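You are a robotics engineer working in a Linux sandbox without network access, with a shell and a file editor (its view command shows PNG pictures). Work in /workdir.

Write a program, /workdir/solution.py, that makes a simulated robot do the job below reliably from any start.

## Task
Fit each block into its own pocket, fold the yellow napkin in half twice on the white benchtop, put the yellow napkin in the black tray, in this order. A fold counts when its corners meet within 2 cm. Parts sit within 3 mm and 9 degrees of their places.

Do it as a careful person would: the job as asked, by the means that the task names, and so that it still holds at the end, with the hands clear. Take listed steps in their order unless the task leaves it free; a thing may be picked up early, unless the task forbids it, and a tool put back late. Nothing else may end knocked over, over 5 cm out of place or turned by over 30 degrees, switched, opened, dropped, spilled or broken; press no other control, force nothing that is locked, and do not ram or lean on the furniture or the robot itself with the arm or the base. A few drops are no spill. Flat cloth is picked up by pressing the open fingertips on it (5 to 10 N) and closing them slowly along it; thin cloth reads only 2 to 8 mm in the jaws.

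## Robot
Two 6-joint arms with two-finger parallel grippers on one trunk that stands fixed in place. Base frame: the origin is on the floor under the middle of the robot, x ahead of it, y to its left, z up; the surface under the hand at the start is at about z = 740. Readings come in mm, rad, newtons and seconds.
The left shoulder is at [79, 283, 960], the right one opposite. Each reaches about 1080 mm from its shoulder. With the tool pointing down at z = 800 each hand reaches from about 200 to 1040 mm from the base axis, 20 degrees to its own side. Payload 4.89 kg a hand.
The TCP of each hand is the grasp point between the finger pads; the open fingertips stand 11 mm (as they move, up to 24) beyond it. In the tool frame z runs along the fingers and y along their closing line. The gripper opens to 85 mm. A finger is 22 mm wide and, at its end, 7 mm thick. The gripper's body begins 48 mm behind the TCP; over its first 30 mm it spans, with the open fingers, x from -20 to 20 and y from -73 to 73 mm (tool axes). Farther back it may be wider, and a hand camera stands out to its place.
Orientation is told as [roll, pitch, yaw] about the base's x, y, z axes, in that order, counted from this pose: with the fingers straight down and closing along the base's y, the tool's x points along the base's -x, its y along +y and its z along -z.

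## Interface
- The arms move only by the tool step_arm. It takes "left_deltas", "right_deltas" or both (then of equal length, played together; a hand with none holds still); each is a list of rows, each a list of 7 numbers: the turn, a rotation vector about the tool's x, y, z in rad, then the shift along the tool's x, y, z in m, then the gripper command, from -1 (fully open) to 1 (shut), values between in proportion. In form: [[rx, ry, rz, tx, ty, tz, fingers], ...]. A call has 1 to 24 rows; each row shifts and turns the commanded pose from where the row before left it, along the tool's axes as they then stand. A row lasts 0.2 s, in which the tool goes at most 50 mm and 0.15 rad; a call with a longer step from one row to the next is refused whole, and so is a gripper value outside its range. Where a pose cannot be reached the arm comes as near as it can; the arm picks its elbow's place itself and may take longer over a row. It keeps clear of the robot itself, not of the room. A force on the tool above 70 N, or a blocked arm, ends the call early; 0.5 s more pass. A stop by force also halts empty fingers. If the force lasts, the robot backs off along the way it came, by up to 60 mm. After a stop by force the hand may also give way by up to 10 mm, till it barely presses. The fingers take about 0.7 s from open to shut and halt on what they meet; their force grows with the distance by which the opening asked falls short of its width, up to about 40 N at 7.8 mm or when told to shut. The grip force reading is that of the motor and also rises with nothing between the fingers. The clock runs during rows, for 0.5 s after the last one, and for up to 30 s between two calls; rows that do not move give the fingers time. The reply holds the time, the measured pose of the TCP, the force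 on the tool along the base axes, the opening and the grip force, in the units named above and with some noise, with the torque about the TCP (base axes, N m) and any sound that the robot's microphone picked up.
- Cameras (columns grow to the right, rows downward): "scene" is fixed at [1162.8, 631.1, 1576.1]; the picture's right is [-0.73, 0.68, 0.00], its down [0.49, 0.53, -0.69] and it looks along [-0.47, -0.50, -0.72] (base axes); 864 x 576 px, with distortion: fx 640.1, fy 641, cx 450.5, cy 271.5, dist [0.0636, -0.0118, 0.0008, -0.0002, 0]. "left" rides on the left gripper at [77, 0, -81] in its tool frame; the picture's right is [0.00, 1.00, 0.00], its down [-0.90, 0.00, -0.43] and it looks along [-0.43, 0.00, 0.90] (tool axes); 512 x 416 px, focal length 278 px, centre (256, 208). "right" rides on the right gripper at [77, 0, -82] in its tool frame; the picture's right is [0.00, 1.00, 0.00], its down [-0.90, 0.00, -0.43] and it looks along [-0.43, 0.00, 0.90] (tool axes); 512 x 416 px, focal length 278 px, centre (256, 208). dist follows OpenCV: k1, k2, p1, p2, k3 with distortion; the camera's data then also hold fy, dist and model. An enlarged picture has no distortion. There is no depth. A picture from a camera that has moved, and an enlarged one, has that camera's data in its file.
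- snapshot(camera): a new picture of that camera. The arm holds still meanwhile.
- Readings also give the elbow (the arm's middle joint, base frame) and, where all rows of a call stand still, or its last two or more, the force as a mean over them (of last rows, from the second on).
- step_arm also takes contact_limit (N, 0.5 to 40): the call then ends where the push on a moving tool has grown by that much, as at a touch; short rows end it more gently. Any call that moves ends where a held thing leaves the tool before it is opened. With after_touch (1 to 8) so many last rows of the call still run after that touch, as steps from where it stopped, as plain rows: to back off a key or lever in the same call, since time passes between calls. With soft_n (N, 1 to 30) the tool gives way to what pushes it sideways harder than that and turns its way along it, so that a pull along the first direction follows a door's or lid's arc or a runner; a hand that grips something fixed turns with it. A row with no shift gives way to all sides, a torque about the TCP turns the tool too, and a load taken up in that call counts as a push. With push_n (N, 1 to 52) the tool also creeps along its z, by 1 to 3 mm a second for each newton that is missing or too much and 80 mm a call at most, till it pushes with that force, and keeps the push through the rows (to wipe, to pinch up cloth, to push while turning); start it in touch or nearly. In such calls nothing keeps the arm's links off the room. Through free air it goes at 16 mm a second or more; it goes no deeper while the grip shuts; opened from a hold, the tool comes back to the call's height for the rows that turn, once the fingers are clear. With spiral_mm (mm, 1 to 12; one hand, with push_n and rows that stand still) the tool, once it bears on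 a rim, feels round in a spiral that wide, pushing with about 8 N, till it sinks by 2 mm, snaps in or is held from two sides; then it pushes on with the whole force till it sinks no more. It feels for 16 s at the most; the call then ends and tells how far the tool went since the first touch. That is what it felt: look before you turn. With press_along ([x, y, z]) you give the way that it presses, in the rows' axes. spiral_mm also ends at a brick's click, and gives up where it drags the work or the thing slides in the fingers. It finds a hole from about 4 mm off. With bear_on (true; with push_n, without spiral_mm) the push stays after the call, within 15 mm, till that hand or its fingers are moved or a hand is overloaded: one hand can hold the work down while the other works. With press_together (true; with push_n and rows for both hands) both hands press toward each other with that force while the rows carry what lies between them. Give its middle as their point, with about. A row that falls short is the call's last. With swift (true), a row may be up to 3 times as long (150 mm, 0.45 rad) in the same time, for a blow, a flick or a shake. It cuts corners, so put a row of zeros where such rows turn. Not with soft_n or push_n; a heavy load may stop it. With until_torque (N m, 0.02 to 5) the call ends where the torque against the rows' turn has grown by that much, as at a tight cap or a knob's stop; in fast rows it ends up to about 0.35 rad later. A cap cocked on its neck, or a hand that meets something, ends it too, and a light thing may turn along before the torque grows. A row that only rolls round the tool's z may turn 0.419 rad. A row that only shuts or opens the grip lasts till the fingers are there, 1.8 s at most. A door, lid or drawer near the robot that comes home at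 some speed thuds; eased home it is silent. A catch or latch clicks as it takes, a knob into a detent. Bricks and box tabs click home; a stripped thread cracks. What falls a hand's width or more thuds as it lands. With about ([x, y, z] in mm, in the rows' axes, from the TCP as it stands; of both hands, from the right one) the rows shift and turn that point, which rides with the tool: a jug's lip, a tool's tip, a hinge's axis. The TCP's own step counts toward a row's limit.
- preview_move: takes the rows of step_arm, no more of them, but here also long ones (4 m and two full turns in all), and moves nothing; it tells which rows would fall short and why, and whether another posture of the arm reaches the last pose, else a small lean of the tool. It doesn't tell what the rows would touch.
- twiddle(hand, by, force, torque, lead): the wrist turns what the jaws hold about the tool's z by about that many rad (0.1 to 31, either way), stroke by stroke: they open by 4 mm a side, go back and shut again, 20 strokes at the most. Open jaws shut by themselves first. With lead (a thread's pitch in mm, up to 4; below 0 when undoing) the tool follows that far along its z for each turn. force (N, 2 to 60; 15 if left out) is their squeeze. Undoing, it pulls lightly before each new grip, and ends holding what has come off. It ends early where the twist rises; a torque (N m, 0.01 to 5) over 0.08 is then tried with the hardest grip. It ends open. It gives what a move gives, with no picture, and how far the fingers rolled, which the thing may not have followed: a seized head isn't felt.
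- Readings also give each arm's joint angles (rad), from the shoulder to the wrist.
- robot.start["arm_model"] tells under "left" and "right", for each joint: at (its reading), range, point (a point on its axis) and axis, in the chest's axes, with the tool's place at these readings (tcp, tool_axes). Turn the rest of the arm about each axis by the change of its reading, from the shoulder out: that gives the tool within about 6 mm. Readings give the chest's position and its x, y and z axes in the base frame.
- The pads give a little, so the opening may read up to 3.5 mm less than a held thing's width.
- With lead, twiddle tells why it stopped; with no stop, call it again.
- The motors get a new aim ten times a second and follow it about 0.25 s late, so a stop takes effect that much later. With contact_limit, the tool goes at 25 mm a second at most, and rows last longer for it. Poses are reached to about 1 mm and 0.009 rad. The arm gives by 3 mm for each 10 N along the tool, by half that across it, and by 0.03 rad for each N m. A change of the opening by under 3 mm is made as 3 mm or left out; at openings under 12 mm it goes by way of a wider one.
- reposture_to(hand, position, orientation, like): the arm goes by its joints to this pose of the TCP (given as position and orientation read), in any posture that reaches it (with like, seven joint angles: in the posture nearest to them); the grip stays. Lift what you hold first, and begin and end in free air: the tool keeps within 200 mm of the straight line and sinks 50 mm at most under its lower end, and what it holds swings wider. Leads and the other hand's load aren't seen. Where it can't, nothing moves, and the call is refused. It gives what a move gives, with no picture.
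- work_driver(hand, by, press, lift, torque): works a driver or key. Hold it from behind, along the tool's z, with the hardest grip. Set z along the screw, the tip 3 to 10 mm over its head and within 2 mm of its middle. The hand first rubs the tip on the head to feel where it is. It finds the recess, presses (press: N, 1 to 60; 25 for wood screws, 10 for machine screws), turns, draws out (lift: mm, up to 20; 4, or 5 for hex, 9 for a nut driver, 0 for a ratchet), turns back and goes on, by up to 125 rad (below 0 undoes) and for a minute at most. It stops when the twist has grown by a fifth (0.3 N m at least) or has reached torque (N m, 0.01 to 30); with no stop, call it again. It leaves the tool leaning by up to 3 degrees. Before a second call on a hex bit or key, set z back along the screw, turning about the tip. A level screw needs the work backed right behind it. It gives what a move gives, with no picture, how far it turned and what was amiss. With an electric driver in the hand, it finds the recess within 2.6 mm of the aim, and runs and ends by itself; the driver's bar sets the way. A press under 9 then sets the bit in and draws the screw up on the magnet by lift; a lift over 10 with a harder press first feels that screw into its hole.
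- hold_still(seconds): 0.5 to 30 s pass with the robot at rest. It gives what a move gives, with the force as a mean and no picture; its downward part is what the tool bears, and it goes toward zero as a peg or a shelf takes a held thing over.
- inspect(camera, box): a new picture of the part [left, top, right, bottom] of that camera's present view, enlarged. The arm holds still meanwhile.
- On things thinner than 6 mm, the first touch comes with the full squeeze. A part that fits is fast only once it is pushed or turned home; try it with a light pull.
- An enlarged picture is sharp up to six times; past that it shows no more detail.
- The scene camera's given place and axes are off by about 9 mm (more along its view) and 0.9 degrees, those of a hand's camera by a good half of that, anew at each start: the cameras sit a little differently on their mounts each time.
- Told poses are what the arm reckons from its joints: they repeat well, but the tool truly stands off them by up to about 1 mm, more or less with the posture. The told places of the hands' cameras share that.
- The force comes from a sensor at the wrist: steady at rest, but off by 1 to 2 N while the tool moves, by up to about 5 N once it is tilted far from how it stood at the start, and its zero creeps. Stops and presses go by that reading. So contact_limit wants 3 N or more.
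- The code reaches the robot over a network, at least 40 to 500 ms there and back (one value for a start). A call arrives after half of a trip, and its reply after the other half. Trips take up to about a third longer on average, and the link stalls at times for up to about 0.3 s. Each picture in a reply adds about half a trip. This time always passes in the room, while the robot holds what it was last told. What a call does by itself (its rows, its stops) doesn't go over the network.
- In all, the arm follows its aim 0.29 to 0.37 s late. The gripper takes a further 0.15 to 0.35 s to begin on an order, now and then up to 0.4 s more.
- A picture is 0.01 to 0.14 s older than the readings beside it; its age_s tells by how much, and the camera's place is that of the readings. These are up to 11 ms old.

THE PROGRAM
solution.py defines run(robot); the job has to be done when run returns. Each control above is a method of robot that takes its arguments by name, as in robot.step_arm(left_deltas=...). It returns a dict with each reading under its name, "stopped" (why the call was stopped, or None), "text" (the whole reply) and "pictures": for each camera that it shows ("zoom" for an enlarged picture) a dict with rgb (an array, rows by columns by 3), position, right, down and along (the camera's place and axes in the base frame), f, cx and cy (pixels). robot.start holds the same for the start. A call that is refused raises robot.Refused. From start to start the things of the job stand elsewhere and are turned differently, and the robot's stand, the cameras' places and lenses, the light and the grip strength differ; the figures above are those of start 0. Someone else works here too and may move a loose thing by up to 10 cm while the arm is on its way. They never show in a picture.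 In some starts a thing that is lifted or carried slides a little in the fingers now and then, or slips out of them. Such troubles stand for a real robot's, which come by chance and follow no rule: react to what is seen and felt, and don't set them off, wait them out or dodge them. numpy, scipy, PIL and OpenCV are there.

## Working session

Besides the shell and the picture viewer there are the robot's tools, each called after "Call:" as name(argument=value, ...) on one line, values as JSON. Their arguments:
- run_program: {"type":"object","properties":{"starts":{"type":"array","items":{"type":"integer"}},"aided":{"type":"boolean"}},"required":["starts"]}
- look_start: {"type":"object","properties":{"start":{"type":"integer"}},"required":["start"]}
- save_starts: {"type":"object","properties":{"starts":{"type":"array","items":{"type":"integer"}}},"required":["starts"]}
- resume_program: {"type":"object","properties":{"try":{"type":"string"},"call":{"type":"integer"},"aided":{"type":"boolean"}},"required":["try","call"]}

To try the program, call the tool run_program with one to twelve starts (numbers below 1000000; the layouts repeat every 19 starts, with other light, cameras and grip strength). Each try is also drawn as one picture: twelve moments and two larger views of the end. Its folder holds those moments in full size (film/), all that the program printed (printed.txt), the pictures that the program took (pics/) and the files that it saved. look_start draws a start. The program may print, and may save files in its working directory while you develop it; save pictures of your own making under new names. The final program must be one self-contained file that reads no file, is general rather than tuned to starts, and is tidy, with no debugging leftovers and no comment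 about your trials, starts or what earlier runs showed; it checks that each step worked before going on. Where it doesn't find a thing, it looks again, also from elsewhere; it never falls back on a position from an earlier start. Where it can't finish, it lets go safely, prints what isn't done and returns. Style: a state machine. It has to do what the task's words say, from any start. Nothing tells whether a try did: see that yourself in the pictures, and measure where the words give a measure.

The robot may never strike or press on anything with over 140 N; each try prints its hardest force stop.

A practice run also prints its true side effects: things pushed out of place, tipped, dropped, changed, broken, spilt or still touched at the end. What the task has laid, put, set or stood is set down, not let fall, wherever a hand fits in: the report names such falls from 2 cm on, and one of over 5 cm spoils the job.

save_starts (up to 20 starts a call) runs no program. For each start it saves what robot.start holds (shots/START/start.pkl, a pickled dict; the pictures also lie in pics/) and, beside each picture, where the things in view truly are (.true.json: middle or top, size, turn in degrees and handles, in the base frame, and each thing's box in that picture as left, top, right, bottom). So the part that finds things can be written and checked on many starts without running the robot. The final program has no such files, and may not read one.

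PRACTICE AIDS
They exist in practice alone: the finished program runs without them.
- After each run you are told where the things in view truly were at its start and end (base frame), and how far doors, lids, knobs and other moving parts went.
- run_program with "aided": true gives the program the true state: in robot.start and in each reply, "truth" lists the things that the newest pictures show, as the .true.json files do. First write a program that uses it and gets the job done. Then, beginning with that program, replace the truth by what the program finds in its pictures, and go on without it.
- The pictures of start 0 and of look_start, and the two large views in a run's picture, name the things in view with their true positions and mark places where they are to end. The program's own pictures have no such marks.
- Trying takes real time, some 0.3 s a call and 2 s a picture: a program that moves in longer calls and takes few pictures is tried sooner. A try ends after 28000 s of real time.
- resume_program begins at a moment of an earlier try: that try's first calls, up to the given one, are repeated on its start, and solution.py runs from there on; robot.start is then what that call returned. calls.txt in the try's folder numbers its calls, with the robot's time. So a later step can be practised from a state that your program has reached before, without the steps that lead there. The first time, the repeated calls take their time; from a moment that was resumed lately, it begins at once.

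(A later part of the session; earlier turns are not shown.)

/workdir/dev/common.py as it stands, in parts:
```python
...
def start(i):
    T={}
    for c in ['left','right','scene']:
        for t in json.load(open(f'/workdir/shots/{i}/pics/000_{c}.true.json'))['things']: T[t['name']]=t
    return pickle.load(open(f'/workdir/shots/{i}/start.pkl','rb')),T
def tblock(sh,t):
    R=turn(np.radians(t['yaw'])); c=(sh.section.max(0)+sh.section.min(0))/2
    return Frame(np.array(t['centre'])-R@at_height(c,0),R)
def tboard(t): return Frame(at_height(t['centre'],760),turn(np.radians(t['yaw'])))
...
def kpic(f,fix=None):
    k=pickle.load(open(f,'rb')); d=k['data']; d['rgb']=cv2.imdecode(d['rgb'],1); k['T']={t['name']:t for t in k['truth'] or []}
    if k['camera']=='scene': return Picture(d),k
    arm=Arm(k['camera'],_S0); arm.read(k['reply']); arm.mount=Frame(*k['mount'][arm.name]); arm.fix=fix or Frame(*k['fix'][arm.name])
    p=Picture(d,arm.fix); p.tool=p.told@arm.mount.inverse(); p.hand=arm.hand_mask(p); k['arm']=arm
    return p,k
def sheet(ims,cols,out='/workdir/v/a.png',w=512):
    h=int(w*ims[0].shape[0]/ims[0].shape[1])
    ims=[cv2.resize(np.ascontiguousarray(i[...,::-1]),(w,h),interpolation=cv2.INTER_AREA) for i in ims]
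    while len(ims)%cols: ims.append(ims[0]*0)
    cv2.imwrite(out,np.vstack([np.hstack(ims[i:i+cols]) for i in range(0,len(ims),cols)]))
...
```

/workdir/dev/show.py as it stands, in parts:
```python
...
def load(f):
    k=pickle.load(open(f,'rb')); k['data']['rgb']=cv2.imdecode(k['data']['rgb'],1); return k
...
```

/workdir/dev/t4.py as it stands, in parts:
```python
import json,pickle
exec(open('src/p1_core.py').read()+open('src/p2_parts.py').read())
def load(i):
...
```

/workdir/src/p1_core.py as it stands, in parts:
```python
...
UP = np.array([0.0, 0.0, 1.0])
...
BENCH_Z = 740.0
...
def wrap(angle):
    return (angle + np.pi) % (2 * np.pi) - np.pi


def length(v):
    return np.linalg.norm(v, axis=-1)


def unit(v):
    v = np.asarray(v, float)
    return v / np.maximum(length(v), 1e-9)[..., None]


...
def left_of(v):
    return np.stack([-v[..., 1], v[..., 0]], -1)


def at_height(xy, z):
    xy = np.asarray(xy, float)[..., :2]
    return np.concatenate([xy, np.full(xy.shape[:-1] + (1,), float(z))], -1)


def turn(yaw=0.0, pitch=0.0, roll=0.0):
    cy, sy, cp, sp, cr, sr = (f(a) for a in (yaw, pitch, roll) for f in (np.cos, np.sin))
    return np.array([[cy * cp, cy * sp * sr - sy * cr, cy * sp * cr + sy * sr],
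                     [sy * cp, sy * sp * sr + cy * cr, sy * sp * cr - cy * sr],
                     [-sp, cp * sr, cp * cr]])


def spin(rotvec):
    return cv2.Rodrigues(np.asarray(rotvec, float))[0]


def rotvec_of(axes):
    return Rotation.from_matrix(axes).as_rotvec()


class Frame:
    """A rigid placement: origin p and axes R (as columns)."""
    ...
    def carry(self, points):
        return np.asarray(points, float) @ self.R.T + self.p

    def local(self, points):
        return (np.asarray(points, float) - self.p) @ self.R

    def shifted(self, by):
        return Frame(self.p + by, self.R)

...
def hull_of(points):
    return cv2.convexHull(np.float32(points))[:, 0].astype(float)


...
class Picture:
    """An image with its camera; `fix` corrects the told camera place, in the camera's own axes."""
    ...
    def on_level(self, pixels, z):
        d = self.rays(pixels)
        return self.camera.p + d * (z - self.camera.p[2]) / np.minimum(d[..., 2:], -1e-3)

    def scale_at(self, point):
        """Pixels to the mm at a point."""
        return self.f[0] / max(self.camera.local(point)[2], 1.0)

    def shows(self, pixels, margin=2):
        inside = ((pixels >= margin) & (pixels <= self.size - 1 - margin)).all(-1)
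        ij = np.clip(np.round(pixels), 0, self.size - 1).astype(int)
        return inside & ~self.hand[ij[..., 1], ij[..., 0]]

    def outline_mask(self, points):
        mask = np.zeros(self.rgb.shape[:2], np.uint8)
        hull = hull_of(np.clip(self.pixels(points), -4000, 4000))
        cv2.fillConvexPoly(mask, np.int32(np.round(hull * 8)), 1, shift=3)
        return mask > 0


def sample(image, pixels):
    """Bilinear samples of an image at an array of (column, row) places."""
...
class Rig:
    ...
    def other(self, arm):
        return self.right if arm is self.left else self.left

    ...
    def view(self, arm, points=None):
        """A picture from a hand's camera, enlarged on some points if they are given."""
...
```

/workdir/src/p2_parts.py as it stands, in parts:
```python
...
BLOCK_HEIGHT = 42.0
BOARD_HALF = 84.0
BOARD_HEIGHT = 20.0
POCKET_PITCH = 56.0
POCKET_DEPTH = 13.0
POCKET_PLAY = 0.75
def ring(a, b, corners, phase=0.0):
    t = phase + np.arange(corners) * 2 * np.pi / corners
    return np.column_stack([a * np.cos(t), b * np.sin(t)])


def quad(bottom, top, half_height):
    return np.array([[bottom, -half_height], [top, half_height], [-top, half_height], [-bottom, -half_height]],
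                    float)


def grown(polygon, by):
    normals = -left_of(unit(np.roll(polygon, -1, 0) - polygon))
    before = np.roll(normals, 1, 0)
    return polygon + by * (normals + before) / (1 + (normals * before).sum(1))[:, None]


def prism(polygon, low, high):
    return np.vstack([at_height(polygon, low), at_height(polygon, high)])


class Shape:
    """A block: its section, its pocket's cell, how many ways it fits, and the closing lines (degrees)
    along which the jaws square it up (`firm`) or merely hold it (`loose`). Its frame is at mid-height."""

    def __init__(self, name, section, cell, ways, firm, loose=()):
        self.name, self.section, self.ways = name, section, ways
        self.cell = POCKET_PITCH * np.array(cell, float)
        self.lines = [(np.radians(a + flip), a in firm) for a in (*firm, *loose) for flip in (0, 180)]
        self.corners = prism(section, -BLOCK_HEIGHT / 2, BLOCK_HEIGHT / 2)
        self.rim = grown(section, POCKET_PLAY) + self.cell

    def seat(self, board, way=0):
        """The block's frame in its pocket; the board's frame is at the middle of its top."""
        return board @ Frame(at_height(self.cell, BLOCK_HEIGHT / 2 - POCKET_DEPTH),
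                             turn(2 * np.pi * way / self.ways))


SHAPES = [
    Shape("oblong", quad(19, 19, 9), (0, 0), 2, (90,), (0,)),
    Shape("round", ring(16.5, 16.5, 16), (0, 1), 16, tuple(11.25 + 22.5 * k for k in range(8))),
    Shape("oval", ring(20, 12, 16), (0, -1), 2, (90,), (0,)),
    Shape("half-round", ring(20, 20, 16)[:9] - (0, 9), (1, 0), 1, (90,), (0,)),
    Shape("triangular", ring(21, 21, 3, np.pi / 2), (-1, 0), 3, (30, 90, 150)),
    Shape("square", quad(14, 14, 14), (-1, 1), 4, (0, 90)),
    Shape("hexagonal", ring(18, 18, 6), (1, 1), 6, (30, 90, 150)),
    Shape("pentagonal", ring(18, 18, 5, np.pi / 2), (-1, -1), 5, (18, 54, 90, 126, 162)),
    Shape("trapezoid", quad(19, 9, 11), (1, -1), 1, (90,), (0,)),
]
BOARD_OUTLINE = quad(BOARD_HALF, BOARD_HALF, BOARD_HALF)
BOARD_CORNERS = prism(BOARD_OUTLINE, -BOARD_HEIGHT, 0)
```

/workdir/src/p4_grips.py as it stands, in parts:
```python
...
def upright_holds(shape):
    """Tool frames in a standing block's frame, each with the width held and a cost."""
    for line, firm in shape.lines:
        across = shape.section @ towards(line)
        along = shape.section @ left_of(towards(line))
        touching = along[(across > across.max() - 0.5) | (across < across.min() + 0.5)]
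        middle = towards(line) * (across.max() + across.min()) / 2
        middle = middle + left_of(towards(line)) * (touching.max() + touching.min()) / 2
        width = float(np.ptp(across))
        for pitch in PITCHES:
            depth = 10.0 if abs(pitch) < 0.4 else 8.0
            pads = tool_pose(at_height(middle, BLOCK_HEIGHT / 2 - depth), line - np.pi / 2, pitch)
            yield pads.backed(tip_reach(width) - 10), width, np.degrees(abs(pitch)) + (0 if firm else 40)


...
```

View /workdir/v/a.png

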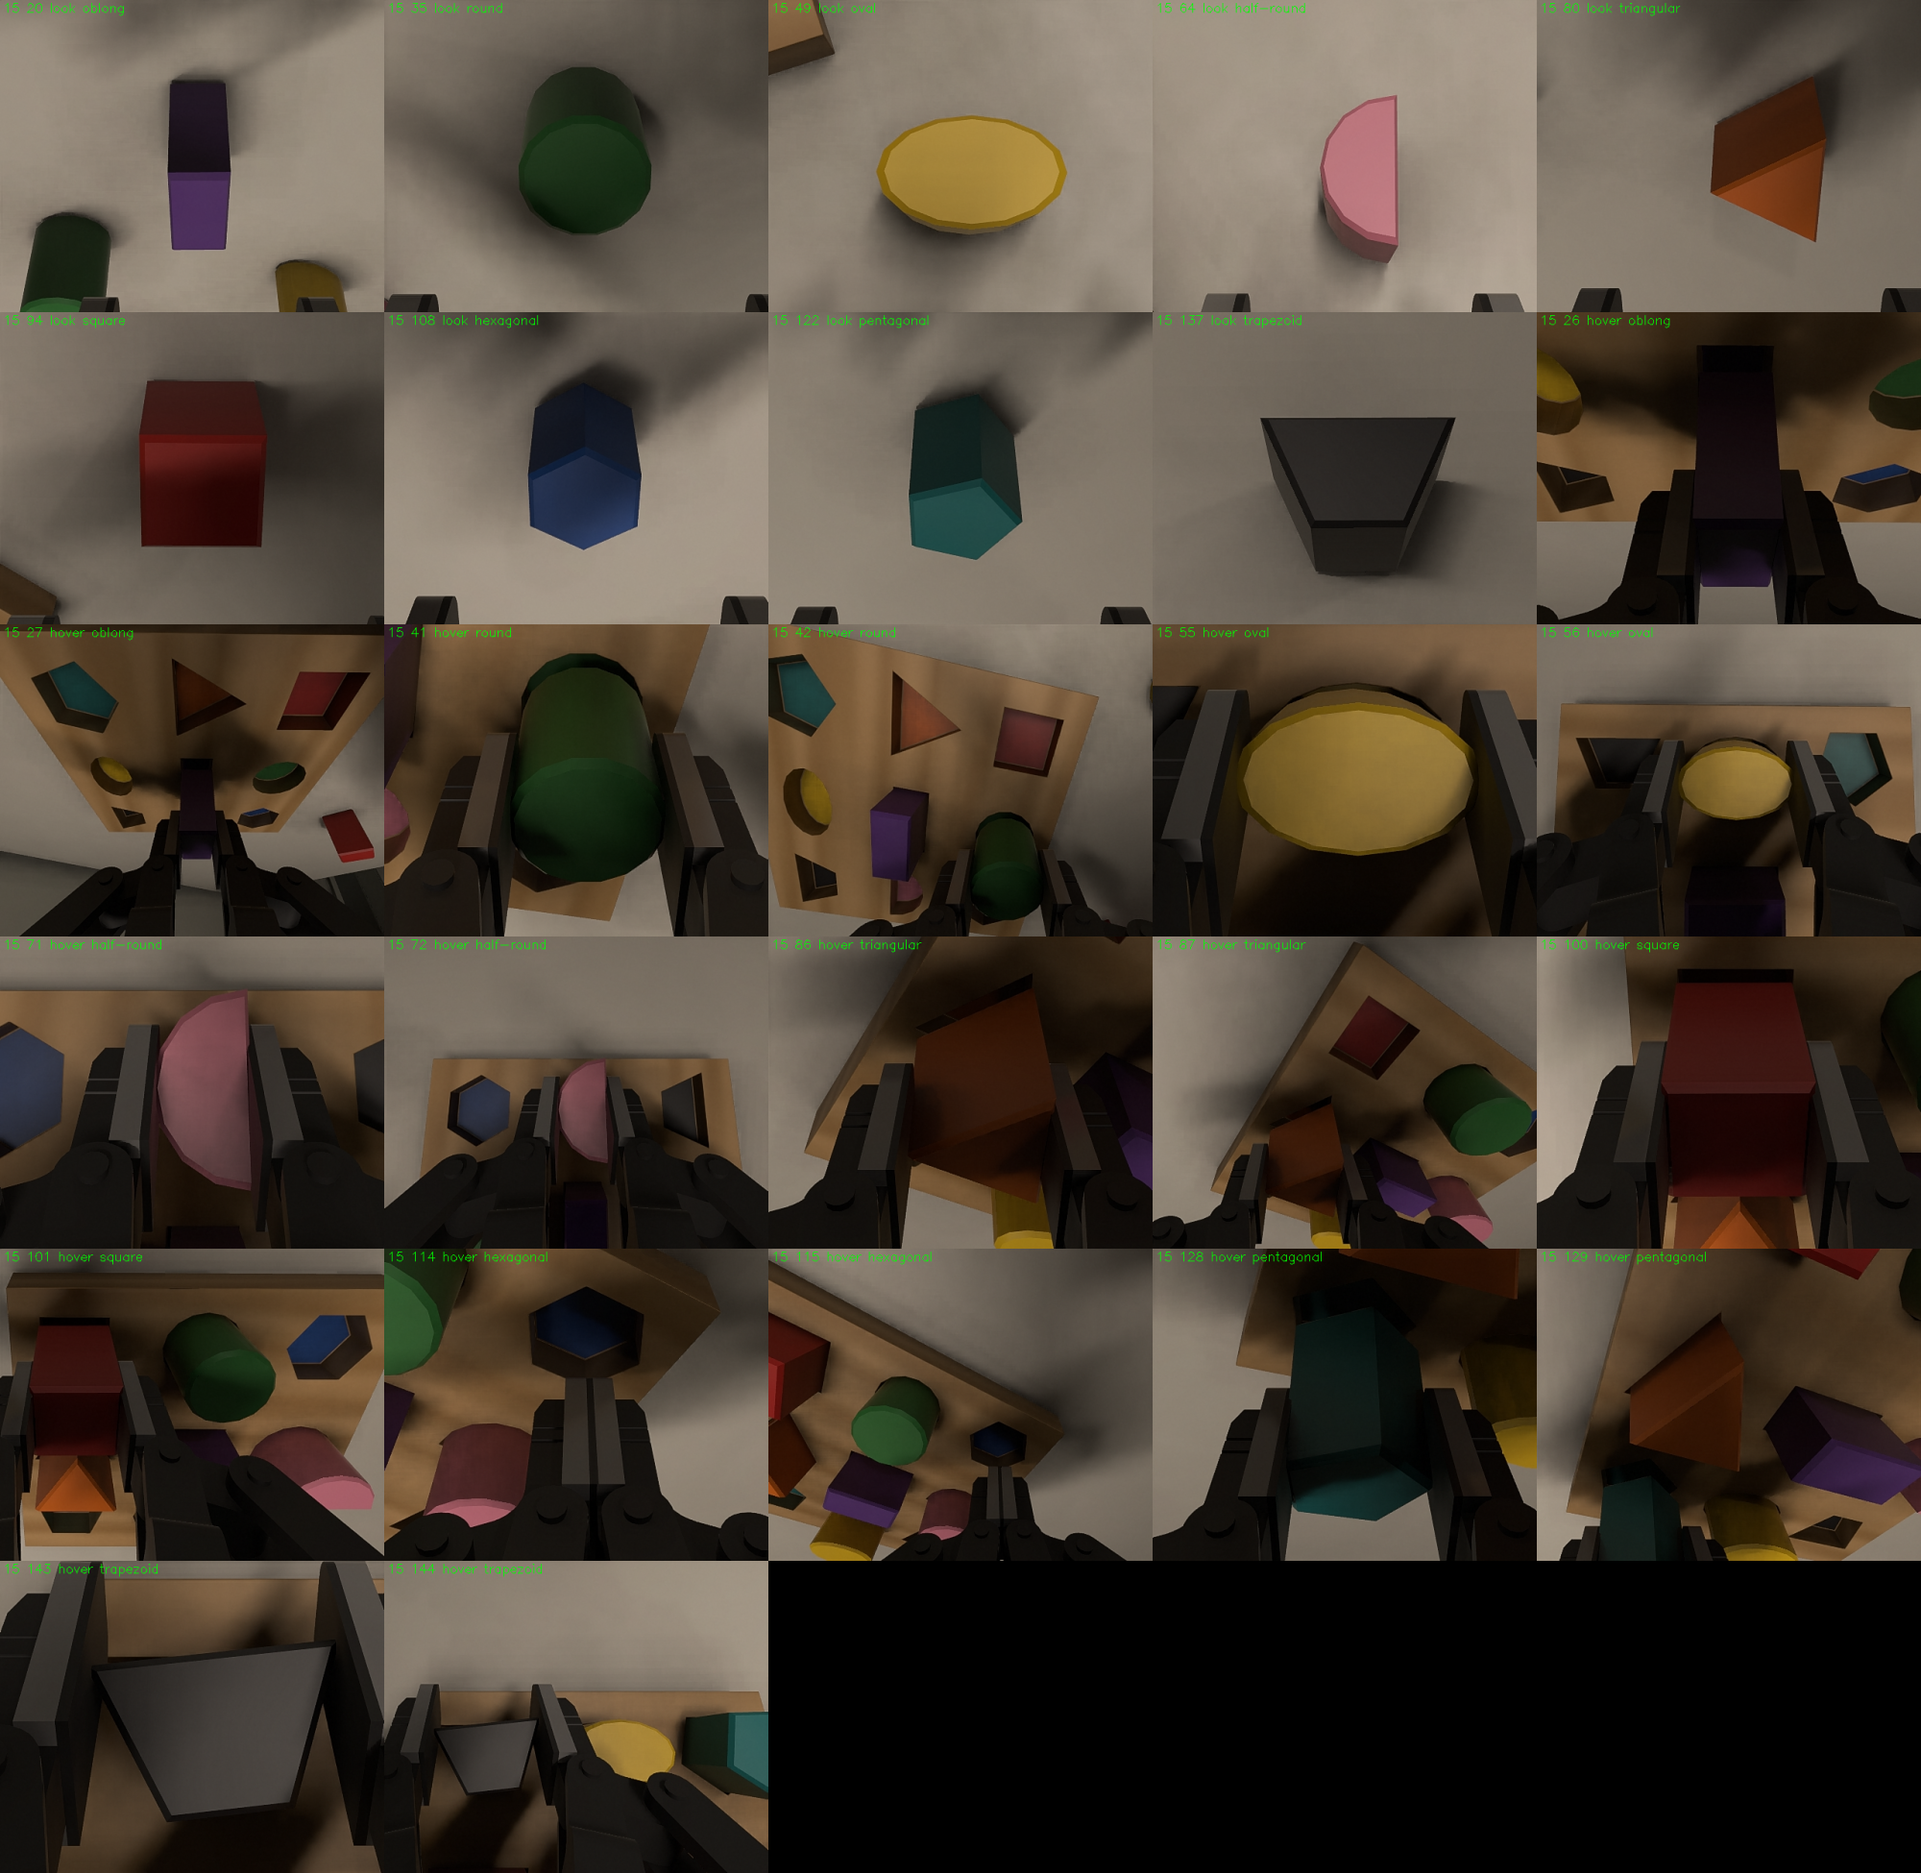

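```bash
cd /workdir; python3 - <<'EOF'
s=open('src/p2_parts.py').read()
a=s.index('class Shape:'); b=s.index('BOARD_OUTLINE =')
s=s[:a]+'''class Shape:
    """A block: its section, its pocket's cell, how many ways it fits, the closing lines (degrees) along
    which the jaws square it up, and its hue (degrees) and least saturation. Its frame is at mid-height."""

    def __init__(self, name, section, cell, ways, lines, colour):
        self.name, self.section, self.ways, self.colour = name, section, ways, colour
        self.cell = POCKET_PITCH * np.array(cell, float)
        self.lines = np.radians([line + flip for line in lines for flip in (0, 180)])
        self.rim = grown(section, POCKET_PLAY) + self.cell
        end = BLOCK_HEIGHT / 2
        self.corners = np.vstack([prism(section, BLOCK_CHAMFER - end, end - BLOCK_CHAMFER),
                                  prism(grown(section, -BLOCK_CHAMFER), -end, end)])

    def seat(self, board, way=0):
        """The block's frame in its pocket; the board's frame is at the middle of its top."""
        return board @ Frame(at_height(self.cell, BLOCK_HEIGHT / 2 - POCKET_DEPTH),
                             turn(2 * np.pi * way / self.ways))

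    def rests(self):
        """The block's frames at rest on a level at z = 0: standing, then lying on each kind of side."""
        frames = [Frame(UP * BLOCK_HEIGHT / 2)]
        count = len(self.section)
        for k in range(count // self.ways):
            a, b = self.section[k], self.section[(k + 1) % count]
            along = unit(b - a)
            if a @ along < 0 < b @ along:
                inward = left_of(along)
                frames.append(Frame(-UP * (a @ inward), [[*along, 0], [0, 0, -1], [*inward, 0]]))
        return frames


SHAPES = [
    Shape("oblong", quad(19, 19, 9), (0, 0), 2, (0, 90), (-95, 0.12)),
    Shape("round", ring(16.5, 16.5, 16), (0, 1), 16, np.arange(11.25, 180, 22.5), (125, 0.12)),
    Shape("oval", ring(20, 12, 16), (0, -1), 2, (90,), (49, 0.25)),
    Shape("half-round", ring(20, 20, 16)[:9] - (0, 9), (1, 0), 1, (90,), (-28, 0.11)),
    Shape("triangular", ring(21, 21, 3, np.pi / 2), (-1, 0), 3, (30, 90, 150), (22, 0.36)),
    Shape("square", quad(14, 14, 14), (-1, 1), 4, (0, 90), (2, 0.27)),
    Shape("hexagonal", ring(18, 18, 6), (1, 1), 6, (30, 90, 150), (-137, 0.14)),
    Shape("pentagonal", ring(18, 18, 5, np.pi / 2), (-1, -1), 5, (18, 54, 90, 126, 162), (180, 0.13)),
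    Shape("trapezoid", quad(19, 9, 11), (1, -1), 1, (90,), None),
]
'''+s[b:]
s=s.replace("BOARD_HALF = 84.0","BLOCK_CHAMFER = 1.3\nBOARD_HALF = 84.0")
open('src/p2_parts.py','w').write(s)
EOF
cat > src/p3_sight.py <<'EOF'
# ---------------------------------------------------------------- colours

def disc(radius):
    size = 2 * max(1, int(round(radius))) + 1
    return cv2.getStructuringElement(cv2.MORPH_ELLIPSE, (size, size))


def morph(mask, operation, radius):
    return cv2.morphologyEx(np.uint8(mask), operation, disc(radius)) > 0


def blobs(mask, least=1):
    """The connected parts of a mask, the largest first."""
    count, labels, stats, _ = cv2.connectedComponentsWithStats(np.uint8(mask), connectivity=4)
    order = sorted(range(1, count), key=lambda k: -stats[k, cv2.CC_STAT_AREA])
    return [labels == k for k in order if stats[k, cv2.CC_STAT_AREA] >= least]


def hue_and_saturation(rgb):
    r, g, b = np.moveaxis(rgb / rgb.sum(-1, keepdims=True), -1, 0)
    x, y = 2 * r - g - b, np.sqrt(3) * (g - b)
    return np.degrees(np.arctan2(y, x)), np.hypot(x, y)


def bench_tint(picture):
    """The white benchtop's colour as this camera shows it, from a picture that is mostly of the bench."""
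    pixels = np.stack(np.meshgrid(*(np.arange(0, n, 4) for n in picture.size)), -1)
    places = picture.on_level(pixels, BENCH_Z)
    rgb = picture.rgb[::4, ::4][(length(places[..., :2]) < 1250) & (places[..., 0] > 200)] + 1.0
    rgb = rgb[rgb.min(1) >= np.percentile(rgb.min(1), 75)]
    return np.median(rgb / rgb.mean(1, keepdims=True), 0)


class Colours:
    """A picture's hue, saturation and brightness, balanced on the white benchtop."""

    def __init__(self, picture, tint):
        smooth = cv2.GaussianBlur(np.float32(picture.rgb), (0, 0), 0.9)
        rgb = smooth / np.float32(tint) + 1.5
        plain = (hue_and_saturation(rgb)[1] < 0.1) & (rgb.min(2) > 0.6 * np.percentile(rgb.min(2), 97))
        if plain.mean() > 0.15:
            own = np.median(rgb[plain], 0)
            rgb = rgb / (own / own.mean())
        self.hue, self.saturation = hue_and_saturation(rgb)
        self.bright = np.float32(rgb.mean(2))
        self.free = ~picture.hand

    def near(self, hue, spread, least):
        return (np.abs((self.hue - hue + 180) % 360 - 180) < spread) & (self.saturation > least) & self.free

    def wood(self):
        return self.near(31, 11, 0.17) & (self.saturation < 0.47)

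    def bench(self):
        return (self.saturation < 0.13) & (self.bright > 0.3 * np.percentile(self.bright, 95)) & self.free

    def darker(self, ratio, radius):
        """Grey pixels darker than their surroundings."""
        size = 2 * int(radius) + 1
        around = cv2.morphologyEx(self.bright, cv2.MORPH_CLOSE, np.ones((size, size), np.uint8))
        return (self.bright < ratio * around) & (self.saturation < 0.16) & self.free

    def of_block(self, shape, radius, loose=False):
        if shape.colour is None:
            return self.darker(0.68 if loose else 0.48, radius)
        hue, least = shape.colour
        spread = 10.5 if 0 < hue < 60 else 21
        return self.near(hue, spread, least * (0.6 if loose else 1.0))


# ---------------------------------------------------------------- fitting models to edges

Edges = namedtuple("Edges", "points tangents sided")
Matches = namedtuple("Matches", "points normals targets seen")
Fit = namedtuple("Fit", "frame support error matches")
ON_LEVEL = np.array([1, 1, 0, 0, 0, 1.0])


def along_edges(loop, spacing, sided, closed=True):
    """Samples along a chain of points; `sided` edges are searched from their right, as seen from above."""
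    points, tangents = [], []
    for a, b in zip(loop, np.roll(loop, -1, 0) if closed else loop[1:]):
        count = max(1, int(length(b - a) / spacing))
        margin = min(0.5, 1.5 / max(length(b - a), 1e-6))
        t = margin + (1 - 2 * margin) * (np.arange(count) + 0.5) / count
        if length(b - a) > 2.5:
            points += list(a + (b - a) * t[:, None])
            tangents += [unit(b - a)] * count
    return Edges(np.reshape(points, (-1, 3)), np.reshape(tangents, (-1, 3)), np.full(len(points), sided))


def joined(parts):
    return Edges(*(np.concatenate(column) for column in zip(*parts)))


BOARD_EDGES = joined([along_edges(at_height(BOARD_OUTLINE[::-1], 0), 4.0, True)]
                     + [along_edges(at_height(shape.rim, 0), 3.0, True) for shape in SHAPES])


def block_edges(picture, shape, frame, inner):
    """A block's outline in a picture, and on request the edges between its end and its sides."""
    order = cv2.convexHull(np.float32(picture.pixels(frame.carry(shape.corners))), clockwise=True,
                           returnPoints=False)[:, 0]
    parts = [along_edges(shape.corners[order], 1.5, False)]
    eye = frame.local(picture.camera.p)
    if inner and abs(eye[2]) > BLOCK_HEIGHT / 2:
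        z = np.sign(eye[2]) * (BLOCK_HEIGHT - BLOCK_CHAMFER) / 2
        loop = grown(shape.section, -BLOCK_CHAMFER / 2)
        for a, b in zip(loop, np.roll(loop, -1, 0)):
            if (eye[:2] - a) @ left_of(unit(b - a)) < -10:
                parts.append(along_edges(at_height([a, b], z), 3.0, False, closed=False))
    return joined(parts)


def match_edges(picture, image, frame, edges, reach, hidden):
    """For each sample of a model's edges, the picture's edge that lies within `reach` mm of it."""
    world = frame.carry(edges.points)
    pixels = picture.pixels(world)
    tangent = unit(picture.pixels(world + edges.tangents @ frame.R.T) - pixels)
    normal = left_of(tangent)
    scale = picture.scale_at(world.mean(0))
    span = max(2.5, reach * scale)
    offsets = np.linspace(span + 1, -span - 1, 2 * int(min(2 * span, 24)) + 5)
    line = pixels[:, None] + offsets[:, None] * normal[:, None]
    seen = picture.shows(pixels, 4) & (sample(hidden, line[:, len(offsets) // 4:-len(offsets) // 4]).max(1) < 0.5)
    width = np.clip(0.6 * scale, 1, 3)
    profile = np.mean([sample(image, line + k * width * tangent[:, None]) for k in (-1, -0.5, 0, 0.5, 1)], 0)
    step = offsets[0] - offsets[1]
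    slope = length(profile[:, 2:] - profile[:, :-2]) / (2 * step)
    slope /= np.sqrt(profile.mean((1, 2)) + 6)[:, None]
    before, middle, after = slope[:, :-2], slope[:, 1:-1], slope[:, 2:]
    offsets = offsets[2:-2]
    peak = (middle >= before) & (middle > after) & (middle > np.maximum(0.22, 0.35 * middle.max(1, keepdims=True)))
    merit = np.where(edges.sided[:, None], 100 + offsets, middle * (1 - 0.5 * (offsets / span) ** 2))
    best = np.where(peak, merit, -1).argmax(1)
    rows = np.arange(len(best))
    a, b, c = before[rows, best], middle[rows, best], after[rows, best]
    found = offsets[best] - step * np.clip(0.5 * (a - c) / np.minimum(a - 2 * b + c, -1e-9), -0.5, 0.5)
    good = seen & peak.any(1)
    return Matches(edges.points[good], normal[good], (pixels + found[:, None] * normal)[good], int(seen.sum()))


def nudged(frame, change):
    return Frame(frame.p + change[:3], spin(change[3:]) @ frame.R)


def edge_gaps(picture, frame, matches, camera=None):
    """How far, in mm, the matched edges lie from the model's."""
    gaps = ((picture.pixels(frame.carry(matches.points), camera) - matches.targets) * matches.normals).sum(1)
    return gaps / picture.scale_at(frame.p)


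def fit_edges(picture, frame, edges_at, doubt, reaches, hidden=None):
    """Move a model till its edges lie on the picture's. `doubt` is the expected error of each of the six
    freedoms (base axes; 0 holds one fixed). Gives the frame, the share of edges found and the error left."""
    image = cv2.GaussianBlur(np.float32(picture.rgb), (0, 0), 0.8)
    hidden = np.float32(picture.hand if hidden is None else picture.hand | hidden)
    doubt = np.asarray(doubt, float)
    basis = np.diag(doubt)[doubt > 0]
    change = np.zeros(len(basis))
    floor = max(0.25, 0.45 / picture.scale_at(frame.p))
    for reach in reaches:
        now = nudged(frame, change @ basis)
        matches = match_edges(picture, image, now, edges_at(now), reach, hidden)
        if len(matches.points) < 12:
            return Fit(frame, 0.0, np.inf, matches)
        for tolerance in np.maximum(floor, reach * np.array([0.6, 0.35, 0.2, 0.2])):
            gaps, *others = (edge_gaps(picture, nudged(frame, (change + d) @ basis), matches)
                             for d in [0, *np.eye(len(basis)) * 0.01])
            slopes = (np.array(others) - gaps) / 0.01
            weighted = slopes / (1 + (gaps / tolerance) ** 2) ** 2
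            information = weighted @ slopes.T + np.eye(len(basis))
            change -= np.linalg.solve(information, weighted @ gaps + change)
    frame = nudged(frame, change @ basis)
    support = (np.abs(edge_gaps(picture, frame, matches)) < 2 * floor).sum() / matches.seen
    spread = basis.T @ np.linalg.inv(information) @ basis
    return Fit(frame, float(support), float(np.sqrt(np.trace(spread[:2, :2]))), matches)


def fit_block(picture, shape, frame, doubt, reaches=(3, 1.5, 0.8), hidden=None, inner=False):
    return fit_edges(picture, frame, lambda now: block_edges(picture, shape, now, inner), doubt, reaches, hidden)


def blocks_mask(picture, blocks):
    """Where blocks, given as {shape: frame}, show in a picture."""
    mask = np.zeros(picture.rgb.shape[:2], bool)
    for shape, frame in blocks.items():
        if picture.camera.local(frame.p)[2] > 40:
            mask |= picture.outline_mask(frame.carry(shape.corners * 1.06))
    return mask


def fit_board(picture, board, blocks, doubt=ON_LEVEL * (4, 4, 0, 0, 0, 0.05), reaches=(4, 2.5, 1.5, 1)):
    return fit_edges(picture, board, lambda now: BOARD_EDGES, doubt, reaches, blocks_mask(picture, blocks))


def camera_fix(sightings, board):
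    """The correction of a hand camera's told place that makes several views of the board agree."""
    def frames(x):
        return nudged(Frame([0, 0, 0]), x[:6]), nudged(board, np.array([x[6], x[7], 0, 0, 0, x[8]]))

    def gaps(x):
        fix, moved = frames(x)
        each = [edge_gaps(picture, moved, matches, picture.told @ fix) for picture, matches in sightings]
        return np.concatenate([*each, x[:3] / 8, x[3:6] / 0.015])

    result = least_squares(gaps, np.zeros(9), loss="soft_l1", f_scale=0.4, x_scale=[1, 1, 1, *[0.004] * 3, 1, 1, 0.01])
    return (*frames(result.x), float(np.median(np.abs(result.fun))))


# ---------------------------------------------------------------- finding the board and the blocks

class Plan:
    """A grid on the bench, seen from above: rows run along x and columns along y."""

    def __init__(self, low, high, cell):
        self.low, self.cell = np.array(low, float), cell
        self.places = np.stack(np.meshgrid(*(np.arange(a, b, cell) for a, b in zip(low, high)), indexing="ij"), -1)

    def draw(self, picture, image, z=BENCH_Z):
        pixels = picture.pixels(at_height(self.places, z))
        values = cv2.remap(np.float32(image), np.float32(pixels), None, cv2.INTER_LINEAR)
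        return values * picture.shows(pixels, 0).reshape(values.shape[:2] + (1,) * (values.ndim - 2))

    def index(self, places):
        """(column, row) of places."""
        return ((np.asarray(places, float)[..., :2] - self.low) / self.cell)[..., ::-1]

    def place(self, indices):
        return self.low + self.cell * np.asarray(indices, float)[..., ::-1]

    def read(self, values, places):
        return sample(np.float32(values), self.index(places))

    def fill(self, polygon):
        mask = np.zeros(self.places.shape[:2], np.uint8)
        return cv2.fillPoly(mask, [np.int32(np.round(self.index(polygon) * 8))], 1, shift=3) > 0

    def room(self, free):
        """Each cell's distance from the nearest one that is not free."""
        return cv2.distanceTransform(np.pad(np.uint8(free), 1), cv2.DIST_L2, 5)[1:-1, 1:-1] * self.cell


WORKSPACE = Plan((150, -750), (1200, 750), 4.0)


def spot_board(picture, colours):
    """The board's rough frame, from the grid of its nine colours in wood; None if it isn't in view."""
    top = BENCH_Z + BOARD_HEIGHT

    def layer(mask, blur):
        return np.pad(cv2.GaussianBlur(WORKSPACE.draw(picture, mask, top), (0, 0), blur), 32)

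    wood = layer(colours.wood(), 1.0)
    radius = 30 * picture.scale_at(picture.on_level(picture.size / 2, top))
    marks = [(layer(colours.of_block(s, radius, loose=True), 1.5), s.cell, 1.0) for s in SHAPES]
    marks += [(wood, (x, y), 0.3) for x in (-77, -28, 28, 77) for y in (-77, -28, 28, 77)]
    marks += [(wood, p, -0.2) for a in (-60, 0, 60) for b in (-93, 93) for p in ((a, b), (b, a))]
    rows, columns = WORKSPACE.places.shape[:2]
    best = (5.0, None)
    for yaw in np.radians(np.arange(0, 360, 4)):
        score = np.zeros((rows, columns), np.float32)
        for values, place, weight in marks:
            i, j = np.round(turn(yaw)[:2, :2] @ place / WORKSPACE.cell).astype(int) + 32
            score += weight * values[i:i + rows, j:j + columns]
        if score.max() > best[0]:
            place = WORKSPACE.places.reshape(-1, 2)[score.argmax()]
            best = (score.max(), Frame(at_height(place, top), turn(yaw)))
    return best[1]


def block_blobs(picture, colours, shape, board):
    """Patches of a block's colour and about its size, other than its empty pocket."""
    scale = picture.scale_at(picture.on_level(picture.size * (0.5, 0.35), BENCH_Z + 30))
    pocket = picture.outline_mask(board.carry(at_height(grown(shape.rim, 1.5), 0)))
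    found = []
    for loose in (False, True):
        mask = morph(colours.of_block(shape, 36 * scale, loose), cv2.MORPH_OPEN, 1.5 * scale)
        for blob in blobs(mask, 120 * scale ** 2)[:30]:
            middle = picture.on_level(np.argwhere(blob).mean(0)[::-1], BENCH_Z + 25)
            area = blob.sum() / picture.scale_at(middle) ** 2
            if 200 < area < 4500 and (blob & pocket).sum() < 0.8 * blob.sum() and length(middle[:2]) < 1300:
                found.append((blob, middle))
    return found


def rests_like(picture, shape, blob, level, rests):
    """Resting frames whose outline covers a patch, with their overlaps, the best first."""
    cells = np.argwhere(blob)[:, ::-1]
    shrink = min(1.0, 40 / np.sqrt(len(cells)))
    middle = cells.mean(0)
    patch = cv2.warpAffine(np.float32(blob), np.c_[np.eye(2) * shrink, 60 - middle * shrink], (120, 120))
    scored = []
    for rest in rests:
        period = 360 / shape.ways if rest.lean < 0.1 else 360
        place = at_height(picture.on_level(middle, level + rest.p[2]), level)
        for yaw in np.radians(np.arange(0, period, 8 if rest.lean < 0.1 else 12)):
            frame = Frame(place, turn(yaw)) @ rest
            moments = cv2.moments(np.float32(hull_of(picture.pixels(frame.carry(shape.corners)))))
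            centroid = np.array([moments["m10"], moments["m01"]]) / moments["m00"]
            frame = frame.shifted(picture.on_level(middle, frame.p[2]) - picture.on_level(centroid, frame.p[2]))
            outline = (hull_of(picture.pixels(frame.carry(shape.corners))) - middle) * shrink + 60
            drawn = cv2.fillConvexPoly(np.zeros((120, 120), np.uint8), np.int32(outline * 8), 1, shift=3)
            both = float((patch * drawn).sum())
            scored.append((both / (patch.sum() + drawn.sum() - both), frame))
    return sorted(scored, key=lambda entry: -entry[0])


def find_block(picture, colours, shape, board, near, within, others):
    """The best fit of a block within some distance of a place, or None. It may stand or lie, on the
    bench or on the board."""
    hidden = blocks_mask(picture, {s: f for s, f in others.items()
                                   if length(f.p - picture.camera.p) < length(near - picture.camera.p)})
    patches = [(b, m) for b, m in block_blobs(picture, colours, shape, board) if length((m - near)[:2]) < within]
    own = colours.of_block(shape, 36 * picture.scale_at(near), loose=True)
    best = (0.45, None)
    for rests in (shape.rests()[:1], shape.rests()[1:]):
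        for blob, middle in patches[:6]:
            on_board = np.abs(board.local(middle)[:2]).max() < BOARD_HALF
            guesses = rests_like(picture, shape, blob, BENCH_Z + BOARD_HEIGHT * on_board, rests)
            tried = []
            for overlap, frame in guesses:
                if overlap < max(0.4, guesses[0][0] - 0.1) or len(tried) == 4:
                    break
                if all(length(rotvec_of(frame.R @ other.R.T)) > 0.3 for other in tried):
                    tried.append(frame)
                    fit = fit_block(picture, shape, frame, ON_LEVEL * (4, 4, 0, 0, 0, 0.3), (5, 3, 1.5, 0.8), hidden)
                    inside = picture.outline_mask(fit.frame.carry(shape.corners)) & ~hidden & ~picture.hand
                    merit = fit.support * min(1.0, own[inside].mean() / 0.5) if inside.any() else 0.0
                    if merit > best[0] and fit.error < 1.0:
                        best = (merit, fit._replace(support=merit))
        if best[0] > 0.8:
            break
    return best[1]


EOF
python3 - <<'EOF'
s=open('/workdir/src/p4_grips.py').read()
s=s.replace("for line, firm in shape.lines:","for line in shape.lines:").replace(" + (0 if firm else 40)","")
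open('/workdir/src/p4_grips.py','w').write(s)
EOF
cat > dev/t6.py <<'EOF'
exec(open('dev/common.py').read())
FIX={}
for d in sorted(glob.glob('runs/004_start*')):
    s,T=start(int(d.split('start')[1])); tint=bench_tint(Picture(s['pictures']['left']))
    fs=sorted(glob.glob(d+'/k/*.pkl')); S=[]; print(d,tint.round(2))
    for f in fs[:12]:
        p,k=kpic(f)
        if k['tag'] not in('survey','calib') or k['camera']!='left': continue
        B=tboard(k['T']['block board']); t=time.time()
        b=spot_board(p,Colours(p,tint))
        if b is None: print('  none',f); continue
        t1=time.time()
        fit=fit_board(p,b,{},(5,5,5,.01,.01,.06),(6,4,2.5,1.5,1))
        print('  ',k['tag'],(b.p-B.p).round(1),round(np.degrees(wrap(b.yaw-B.yaw)),1),(fit.frame.p-B.p).round(1),round(np.degrees(wrap(fit.frame.yaw-B.yaw)),1),'sup %.2f err %.2f n %d  t %.2f %.2f'%(fit.support,fit.error,fit.matches.seen,t1-t,time.time()-t1))
        if k['tag']=='calib' and fit.support>0.5: S.append((p,fit.matches))
    t=time.time()
    fix,b,res=camera_fix(S,B)
    print('  fix',fix.p.round(2),np.degrees(rotvec_of(fix.R)).round(2),(b.p-B.p).round(2),round(np.degrees(wrap(b.yaw-B.yaw)),2),round(res,3),round(time.time()-t,2))
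    FIX[d]=(fix.p,fix.R,tint)
pickle.dump(FIX,open('v/fix.pkl','wb'))
EOF
python3 dev/t6.py
```

```text
runs/004_start0 [1.06 1.03 0.91]
   survey [-4.  8.  0.] -2.0 [ 4.1  3.9 -9.5] -0.8 sup 0.95 err 0.43 n 416  t 0.30 0.02
   survey [-4.  0.  0.] -2.0 [ 4.8  3.8 -7. ] -0.9 sup 1.00 err 0.33 n 455  t 0.30 0.02
   calib [0. 4. 0.] -2.0 [ 5.2  3.  -7.8] -0.9 sup 0.97 err 0.14 n 473  t 0.29 0.02
   calib [-4.  0.  0.] -2.0 [-3.6  5.5 -7.4] -0.9 sup 0.96 err 0.14 n 473  t 0.31 0.02
   calib [4. 0. 0.] -2.0 [ 3.8 -5.6 -7.7] -0.8 sup 0.97 err 0.14 n 473  t 0.30 0.02
   calib [4. 4. 0.] -2.0 [ 5.3  3.9 -7.8] -0.9 sup 0.97 err 0.14 n 473  t 0.30 0.02
  fix [-7.87 -1.46 -9.17] [-0.1   1.33 -3.86] [-0.38 -0.42  0.  ] 3.21 0.11 0.04
runs/004_start11 [1.05 1.01 0.94]
   survey [7. 3. 0.] -0.0 [7.4 1.2 4.2] 0.4 sup 1.00 err 0.40 n 398  t 0.30 0.02
   survey [3. 3. 0.] -0.0 [6.8 1.7 2.2] 0.3 sup 0.99 err 0.38 n 461  t 0.30 0.02
   calib [3. 3. 0.] -0.0 [5.5 2.2 3.1] 0.3 sup 1.00 err 0.17 n 473  t 0.30 0.02
   calib [-1.  3.  0.] -0.0 [0.4 5.2 2.9] 0.3 sup 0.98 err 0.16 n 473  t 0.30 0.02
   calib [ 3. -1.  0.] -0.0 [ 2.9 -3.6  2.7] 0.3 sup 0.99 err 0.17 n 449  t 0.30 0.02
   calib [3. 3. 0.] -0.0 [5.9 1.5 3.5] 0.3 sup 1.00 err 0.20 n 473  t 0.31 0.02
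  fix [-2.93 -3.86  0.79] [ 0.27  0.38 -0.41] [1.37 1.42 0.  ] 0.89 0.094 0.03
runs/004_start15 [1.09 1.01 0.91]
   survey [3. 1. 0.] 0.0 [3.6 0.5 0.9] -0.6 sup 0.99 err 0.43 n 421  t 0.29 0.02
   survey [-1. -3.  0.] 0.0 [2.8 0.3 2.1] -0.6 sup 0.98 err 0.42 n 454  t 0.30 0.02
   calib [-1.  1.  0.] 0.0 [2.6 0.9 1.2] -0.6 sup 0.98 err 0.18 n 471  t 0.30 0.02
   calib [-1.  1.  0.] 0.0 [-1.6  1.3  0.7] -0.6 sup 0.99 err 0.14 n 473  t 0.29 0.02
   calib [-1. -3.  0.] 0.0 [ 2.5 -3.4  0.6] -0.6 sup 0.99 err 0.15 n 473  t 0.29 0.02
   calib [-1.  1.  0.] 0.0 [3.  0.5 0.9] -0.6 sup 1.00 err 0.23 n 473  t 0.29 0.02
  fix [-3.13 -0.92 -0.04] [ 0.23  0.14 -0.05] [ 0.36 -1.08  0.  ] -0.5 0.08 0.02
runs/004_start4 [1.04 1.03 0.93]
   survey [-7.  6.  0.] -1.0 [-2.1  3.  -0.6] 0.4 sup 0.99 err 0.45 n 403  t 0.29 0.02
   survey [-7.  6.  0.] -1.0 [-2.8  5.2  0.7] 0.1 sup 0.94 err 0.43 n 455  t 0.29 0.02
   calib [-3.  2.  0.] -1.0 [-2.8  2.7  3.2] 0.2 sup 0.99 err 0.14 n 473  t 0.29 0.02
   calib [-3. -2.  0.] -1.0 [-3.5 -2.5  3.1] 0.2 sup 0.96 err 0.15 n 473  t 0.29 0.02
   calib [1. 2. 0.] -1.0 [2.5 2.3 3.2] 0.2 sup 0.99 err 0.14 n 473  t 0.29 0.02
   calib [-3.  2.  0.] 3.0 [-3.   3.4  3.3] 0.2 sup 0.97 err 0.14 n 473  t 0.29 0.02
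  fix [-0.56  0.19  3.99] [-0.22 -0.46  0.07] [-0.32 -0.29  0.  ] -0.05 0.111 0.02
runs/004_start5 [1.05 1.02 0.93]
   survey [-10.   4.   0.] 1.0 [  0.2  -3.8 -12.8] -0.0 sup 0.98 err 0.45 n 404  t 0.28 0.02
   survey [-10.  -8.   0.] 1.0 [  0.6  -3.7 -11.1] -0.1 sup 0.95 err 0.46 n 473  t 0.28 0.02
   calib [-2.  0.  0.] 1.0 [  1.5  -1.9 -11.2] -0.1 sup 0.99 err 0.14 n 473  t 0.29 0.02
   calib [ 2. -4.  0.] 1.0 [  2.2   1.2 -11.1] -0.1 sup 0.97 err 0.14 n 473  t 0.29 0.02
   calib [-2.  4.  0.] 1.0 [ -2.   -1.1 -11.3] -0.1 sup 1.00 err 0.14 n 473  t 0.29 0.02
   calib [-2.  0.  0.] 1.0 [  0.6  -1.9 -11.3] -0.1 sup 1.00 err 0.14 n 473  t 0.29 0.02
  fix [  5.05   1.34 -11.03] [-0.46 -1.06  2.52] [0.06 0.24 0.  ] -2.8 0.096 0.03
```

```bash
cd /workdir; sed -i "s/if k\['tag'\]=='calib' and fit.support/if fit.support/; /print('  ',k\['tag'\]/d" dev/t6.py; python3 dev/t6.py; cat > dev/t7.py <<'EOF'
exec(open('dev/common.py').read())
FIX=pickle.load(open('v/fix.pkl','rb'))
tag=sys.argv[1]
for d in sorted(glob.glob('runs/004_start*')):
    fp,fR,tint=FIX[d]; fix=Frame(fp,fR); print(d[-7:],end=' ')
    for f in sorted(glob.glob(d+'/k/*.pkl')):
        p,k=kpic(f,fix)
        if not k['tag'].startswith(tag) or k['camera']!='left': continue
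        if 'block board' in k['T']: B=tboard(k['T']['block board'])
        else: B=tboard(start(int(d.split('start')[1]))[1]['block board'])
        C=Colours(p,tint)
        for sh in SHAPES:
            if tag=='look' and k['tag']!='look '+sh.name or sh.name+' block' not in k['T']: continue
            P=tblock(sh,k['T'][sh.name+' block']); t=time.time()
            if not p.shows(p.pixels(P.p),10): continue
            r=find_block(p,C,sh,B,P.p,60 if tag=='look' else 2000,{})
            if r is None: print(f'[{sh.name[:4]} NONE {f[-7:-4]}]',end=' '); continue
            e=r.frame.p-P.p; per=2*np.pi/sh.ways
            print('[%s %.1f,%.1f y%.0f s%.2f%s]'%(sh.name[:4],e[0],e[1],np.degrees((r.frame.yaw-P.yaw+per/2)%per-per/2),r.support,' LYING' if r.frame.lean>.1 else ''),end=' ')
        if tag!='look': print()
    print()
EOF
time python3 dev/t7.py look; time python3 dev/t7.py survey
```

```text
runs/004_start0 [1.06 1.03 0.91]
  fix [-2.68 -1.82 -9.37] [-0.1  -0.25 -0.45] [-0.32 -0.38  0.  ] -0.56 0.144 0.05
runs/004_start11 [1.05 1.01 0.94]
  fix [-2.95 -3.61  0.71] [0.32 0.27 0.3 ] [1.22 0.48 0.  ] 0.16 0.144 0.04
runs/004_start15 [1.09 1.01 0.91]
  fix [-3.3  -0.61 -0.12] [ 0.29  0.17 -0.02] [ 0.37 -1.1   0.  ] -0.51 0.125 0.03
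runs/004_start4 [1.04 1.03 0.93]
  fix [-0.74  0.27  4.04] [-0.21 -0.41  0.01] [-0.32 -0.29  0.  ] 0.02 0.166 0.03
runs/004_start5 [1.05 1.02 0.93]
  fix [  0.82   1.92 -10.99] [-0.31  0.27 -0.31] [0.06 0.22 0.  ] 0.32 0.162 0.04
_start0 [oblo -0.0,-0.7 y0 s0.96] [roun 0.2,-0.5 y9 s0.94] [oval -0.1,-1.1 y0 s1.00] 
start11 [oblo 0.3,0.9 y0 s1.00] [oval -0.1,0.3 y0 s0.97] [tria 0.7,0.0 y0 s1.00] [squa 0.2,0.4 y0 s1.00] [hexa -0.5,0.6 y0 s0.83] [pent 0.5,0.5 y0 s1.00] [trap NONE 122] 
start15 [oblo -0.8,-0.3 y0 s1.00] [roun 0.3,-0.9 y-3 s0.94] [oval -0.0,0.1 y-0 s0.99] [half -0.0,-0.4 y-0 s0.92] [tria 0.5,-1.2 y-1 s0.98] [squa 0.1,-0.8 y-0 s1.00] [hexa -0.2,-0.4 y-0 s1.00] [pent 0.2,-0.4 y-0 s1.00] [trap 0.8,-0.1 y0 s0.90] 
_start4 [oblo 0.1,-0.5 y0 s0.95] [roun -0.2,-0.0 y-0 s0.97] [oval 0.3,-0.2 y0 s0.97] [half 0.2,-0.1 y0 s0.99] [tria -0.5,0.4 y-0 s1.00] [squa 0.3,0.3 y-0 s0.99] [hexa -0.2,0.1 y-0 s1.00] [pent -0.1,0.0 y-0 s1.00] [trap -13.4,-0.3 y-66 s0.54] 
_start5 [oblo 0.6,0.9 y1 s0.98] [roun -0.1,0.6 y7 s0.95] [oval -0.4,0.2 y-0 s1.00] [half 10.3,-3.0 y-180 s0.50] [tria 0.4,0.5 y-0 s1.00] [squa -0.2,0.5 y0 s1.00] [hexa 0.2,0.6 y-0 s0.99] [pent -0.1,0.3 y0 s1.00] [trap 0.8,0.5 y0 s1.00] 
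_start0 [oblo 0.1,-0.4 y0 s1.00] [roun 0.1,-0.8 y1 s1.00] [oval -0.3,-0.8 y2 s0.98] [half 0.9,-1.2 y-1 s1.00] [tria 0.8,-0.5 y0 s1.00] [squa 0.5,-1.0 y-0 s1.00] [hexa 1.0,-0.1 y-3 s1.00] [pent 0.9,-0.0 y-0 s1.00] [trap -0.2,-0.9 y-2 s1.00] 
[oblo 0.1,-0.2 y1 s1.00] [roun -0.1,-0.3 y-3 s1.00] [oval -0.4,-0.7 y-0 s0.96] [half 0.6,-0.6 y-1 s1.00] [tria 0.7,-0.0 y-0 s1.00] [squa 0.4,-1.0 y-1 s1.00] [hexa 0.5,-0.3 y4 s1.00] [trap 0.2,-0.6 y2 s1.00] 

start11 [oblo 1.2,0.6 y-0 s1.00] [oval 0.5,0.5 y0 s1.00] [half 0.9,0.7 y1 s1.00] [tria 1.1,0.2 y0 s1.00] [squa 0.8,0.9 y-0 s1.00] [hexa 1.1,1.0 y-2 s1.00] [pent 1.4,0.6 y1 s1.00] [trap 0.6,0.9 y-1 s1.00] 
[oblo 1.2,0.2 y1 s0.94] [oval 0.6,0.7 y1 s0.88] [half 0.6,0.9 y1 s1.00] [tria 1.0,0.4 y1 s1.00] [squa 0.7,1.0 y-1 s1.00] [hexa 0.9,1.0 y2 s0.98] [pent 1.3,0.5 y2 s1.00] 

start15 [oblo 0.6,-1.2 y-0 s1.00] [roun 0.4,-1.0 y-7 s1.00] [oval 0.7,-0.8 y1 s1.00] [half 0.3,-1.3 y-0 s1.00] [tria 0.7,-1.1 y-0 s1.00] [squa 0.6,-0.7 y0 s1.00] [hexa 0.1,-0.5 y1 s1.00] [pent 0.3,-0.2 y1 s1.00] [trap 0.2,-0.2 y-0 s1.00] 
[oblo 0.4,-1.0 y-0 s1.00] [roun 0.3,-0.6 y-3 s1.00] [oval 0.8,-0.8 y-0 s0.98] [half 0.5,-1.3 y-1 s0.98] [squa 0.5,-0.5 y-2 s1.00] [hexa -0.2,-0.7 y-0 s0.99] [pent 0.3,-0.3 y-2 s1.00] 

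_start4 [oval 0.7,-1.2 y-7 s0.76] [half 0.3,-0.5 y1 s1.00] [tria -0.1,0.5 y-2 s0.94] [hexa -0.0,-0.1 y-1 s0.89] [pent -0.1,0.3 y1 s0.98] [trap -0.6,-0.8 y4 s0.90] 
[oval 0.9,0.2 y5 s0.88] [hexa -0.2,0.2 y4 s0.94] [pent -0.7,-0.4 y-2 s0.97] [trap -0.3,0.2 y-0 s1.00] 

_start5 [roun 0.3,-0.5 y-2 s1.00] [hexa -0.0,0.5 y2 s0.85] [pent -0.1,0.5 y0 s1.00] 
[roun 0.3,0.1 y-7 s1.00] [hexa 0.3,0.3 y3 s1.00] 

real	0m6.324s
user	0m6.437s
sys	0m0.245s

real	0m6.844s
user	0m7.098s
sys	0m0.187s
```

```bash
cd /workdir; cat > dev/t8.py <<'EOF'
exec(open('dev/common.py').read())
FIX=pickle.load(open('v/fix.pkl','rb')); ims=[]
for st,name in [(11,'trapezoid'),(4,'trapezoid'),(5,'half-round')]:
    d=f'runs/004_start{st}'; fp,fR,tint=FIX[d]
    for f in sorted(glob.glob(d+'/k/*.pkl')):
        p,k=kpic(f,Frame(fp,fR))
        if k['tag']!='look '+name: continue
        sh=[s for s in SHAPES if s.name==name][0]; C=Colours(p,tint); sc=p.scale_at(tblock(sh,k['T'][name+' block']).p)
        ims.append(np.uint8(np.clip(p.rgb*1.6,0,255))); ims.append(np.uint8(np.dstack([C.of_block(sh,36*sc),C.of_block(sh,36*sc,True),p.hand])*255))
        print(np.round(C.hue[120:300:20,256]),C.saturation[120:300:20,256].round(2))
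sheet(ims,6,w=280)
EOF
python3 dev/t8.py
```

```text
[  62.   64.   34.   27.    8.   61.   65.   50. -100.] [0.02 0.05 0.03 0.03 0.02 0.09 0.08 0.07 0.03]
[  50.    7.   46.  169.   59.   80.   90.  -29. -152.] [0.12 0.11 0.1  0.05 0.05 0.   0.04 0.04 0.02]
[ -7. -13. -13. -11. -11. -18. -19. -21. -18.] [0.26 0.28 0.4  0.38 0.43 0.33 0.27 0.26 0.22]
```

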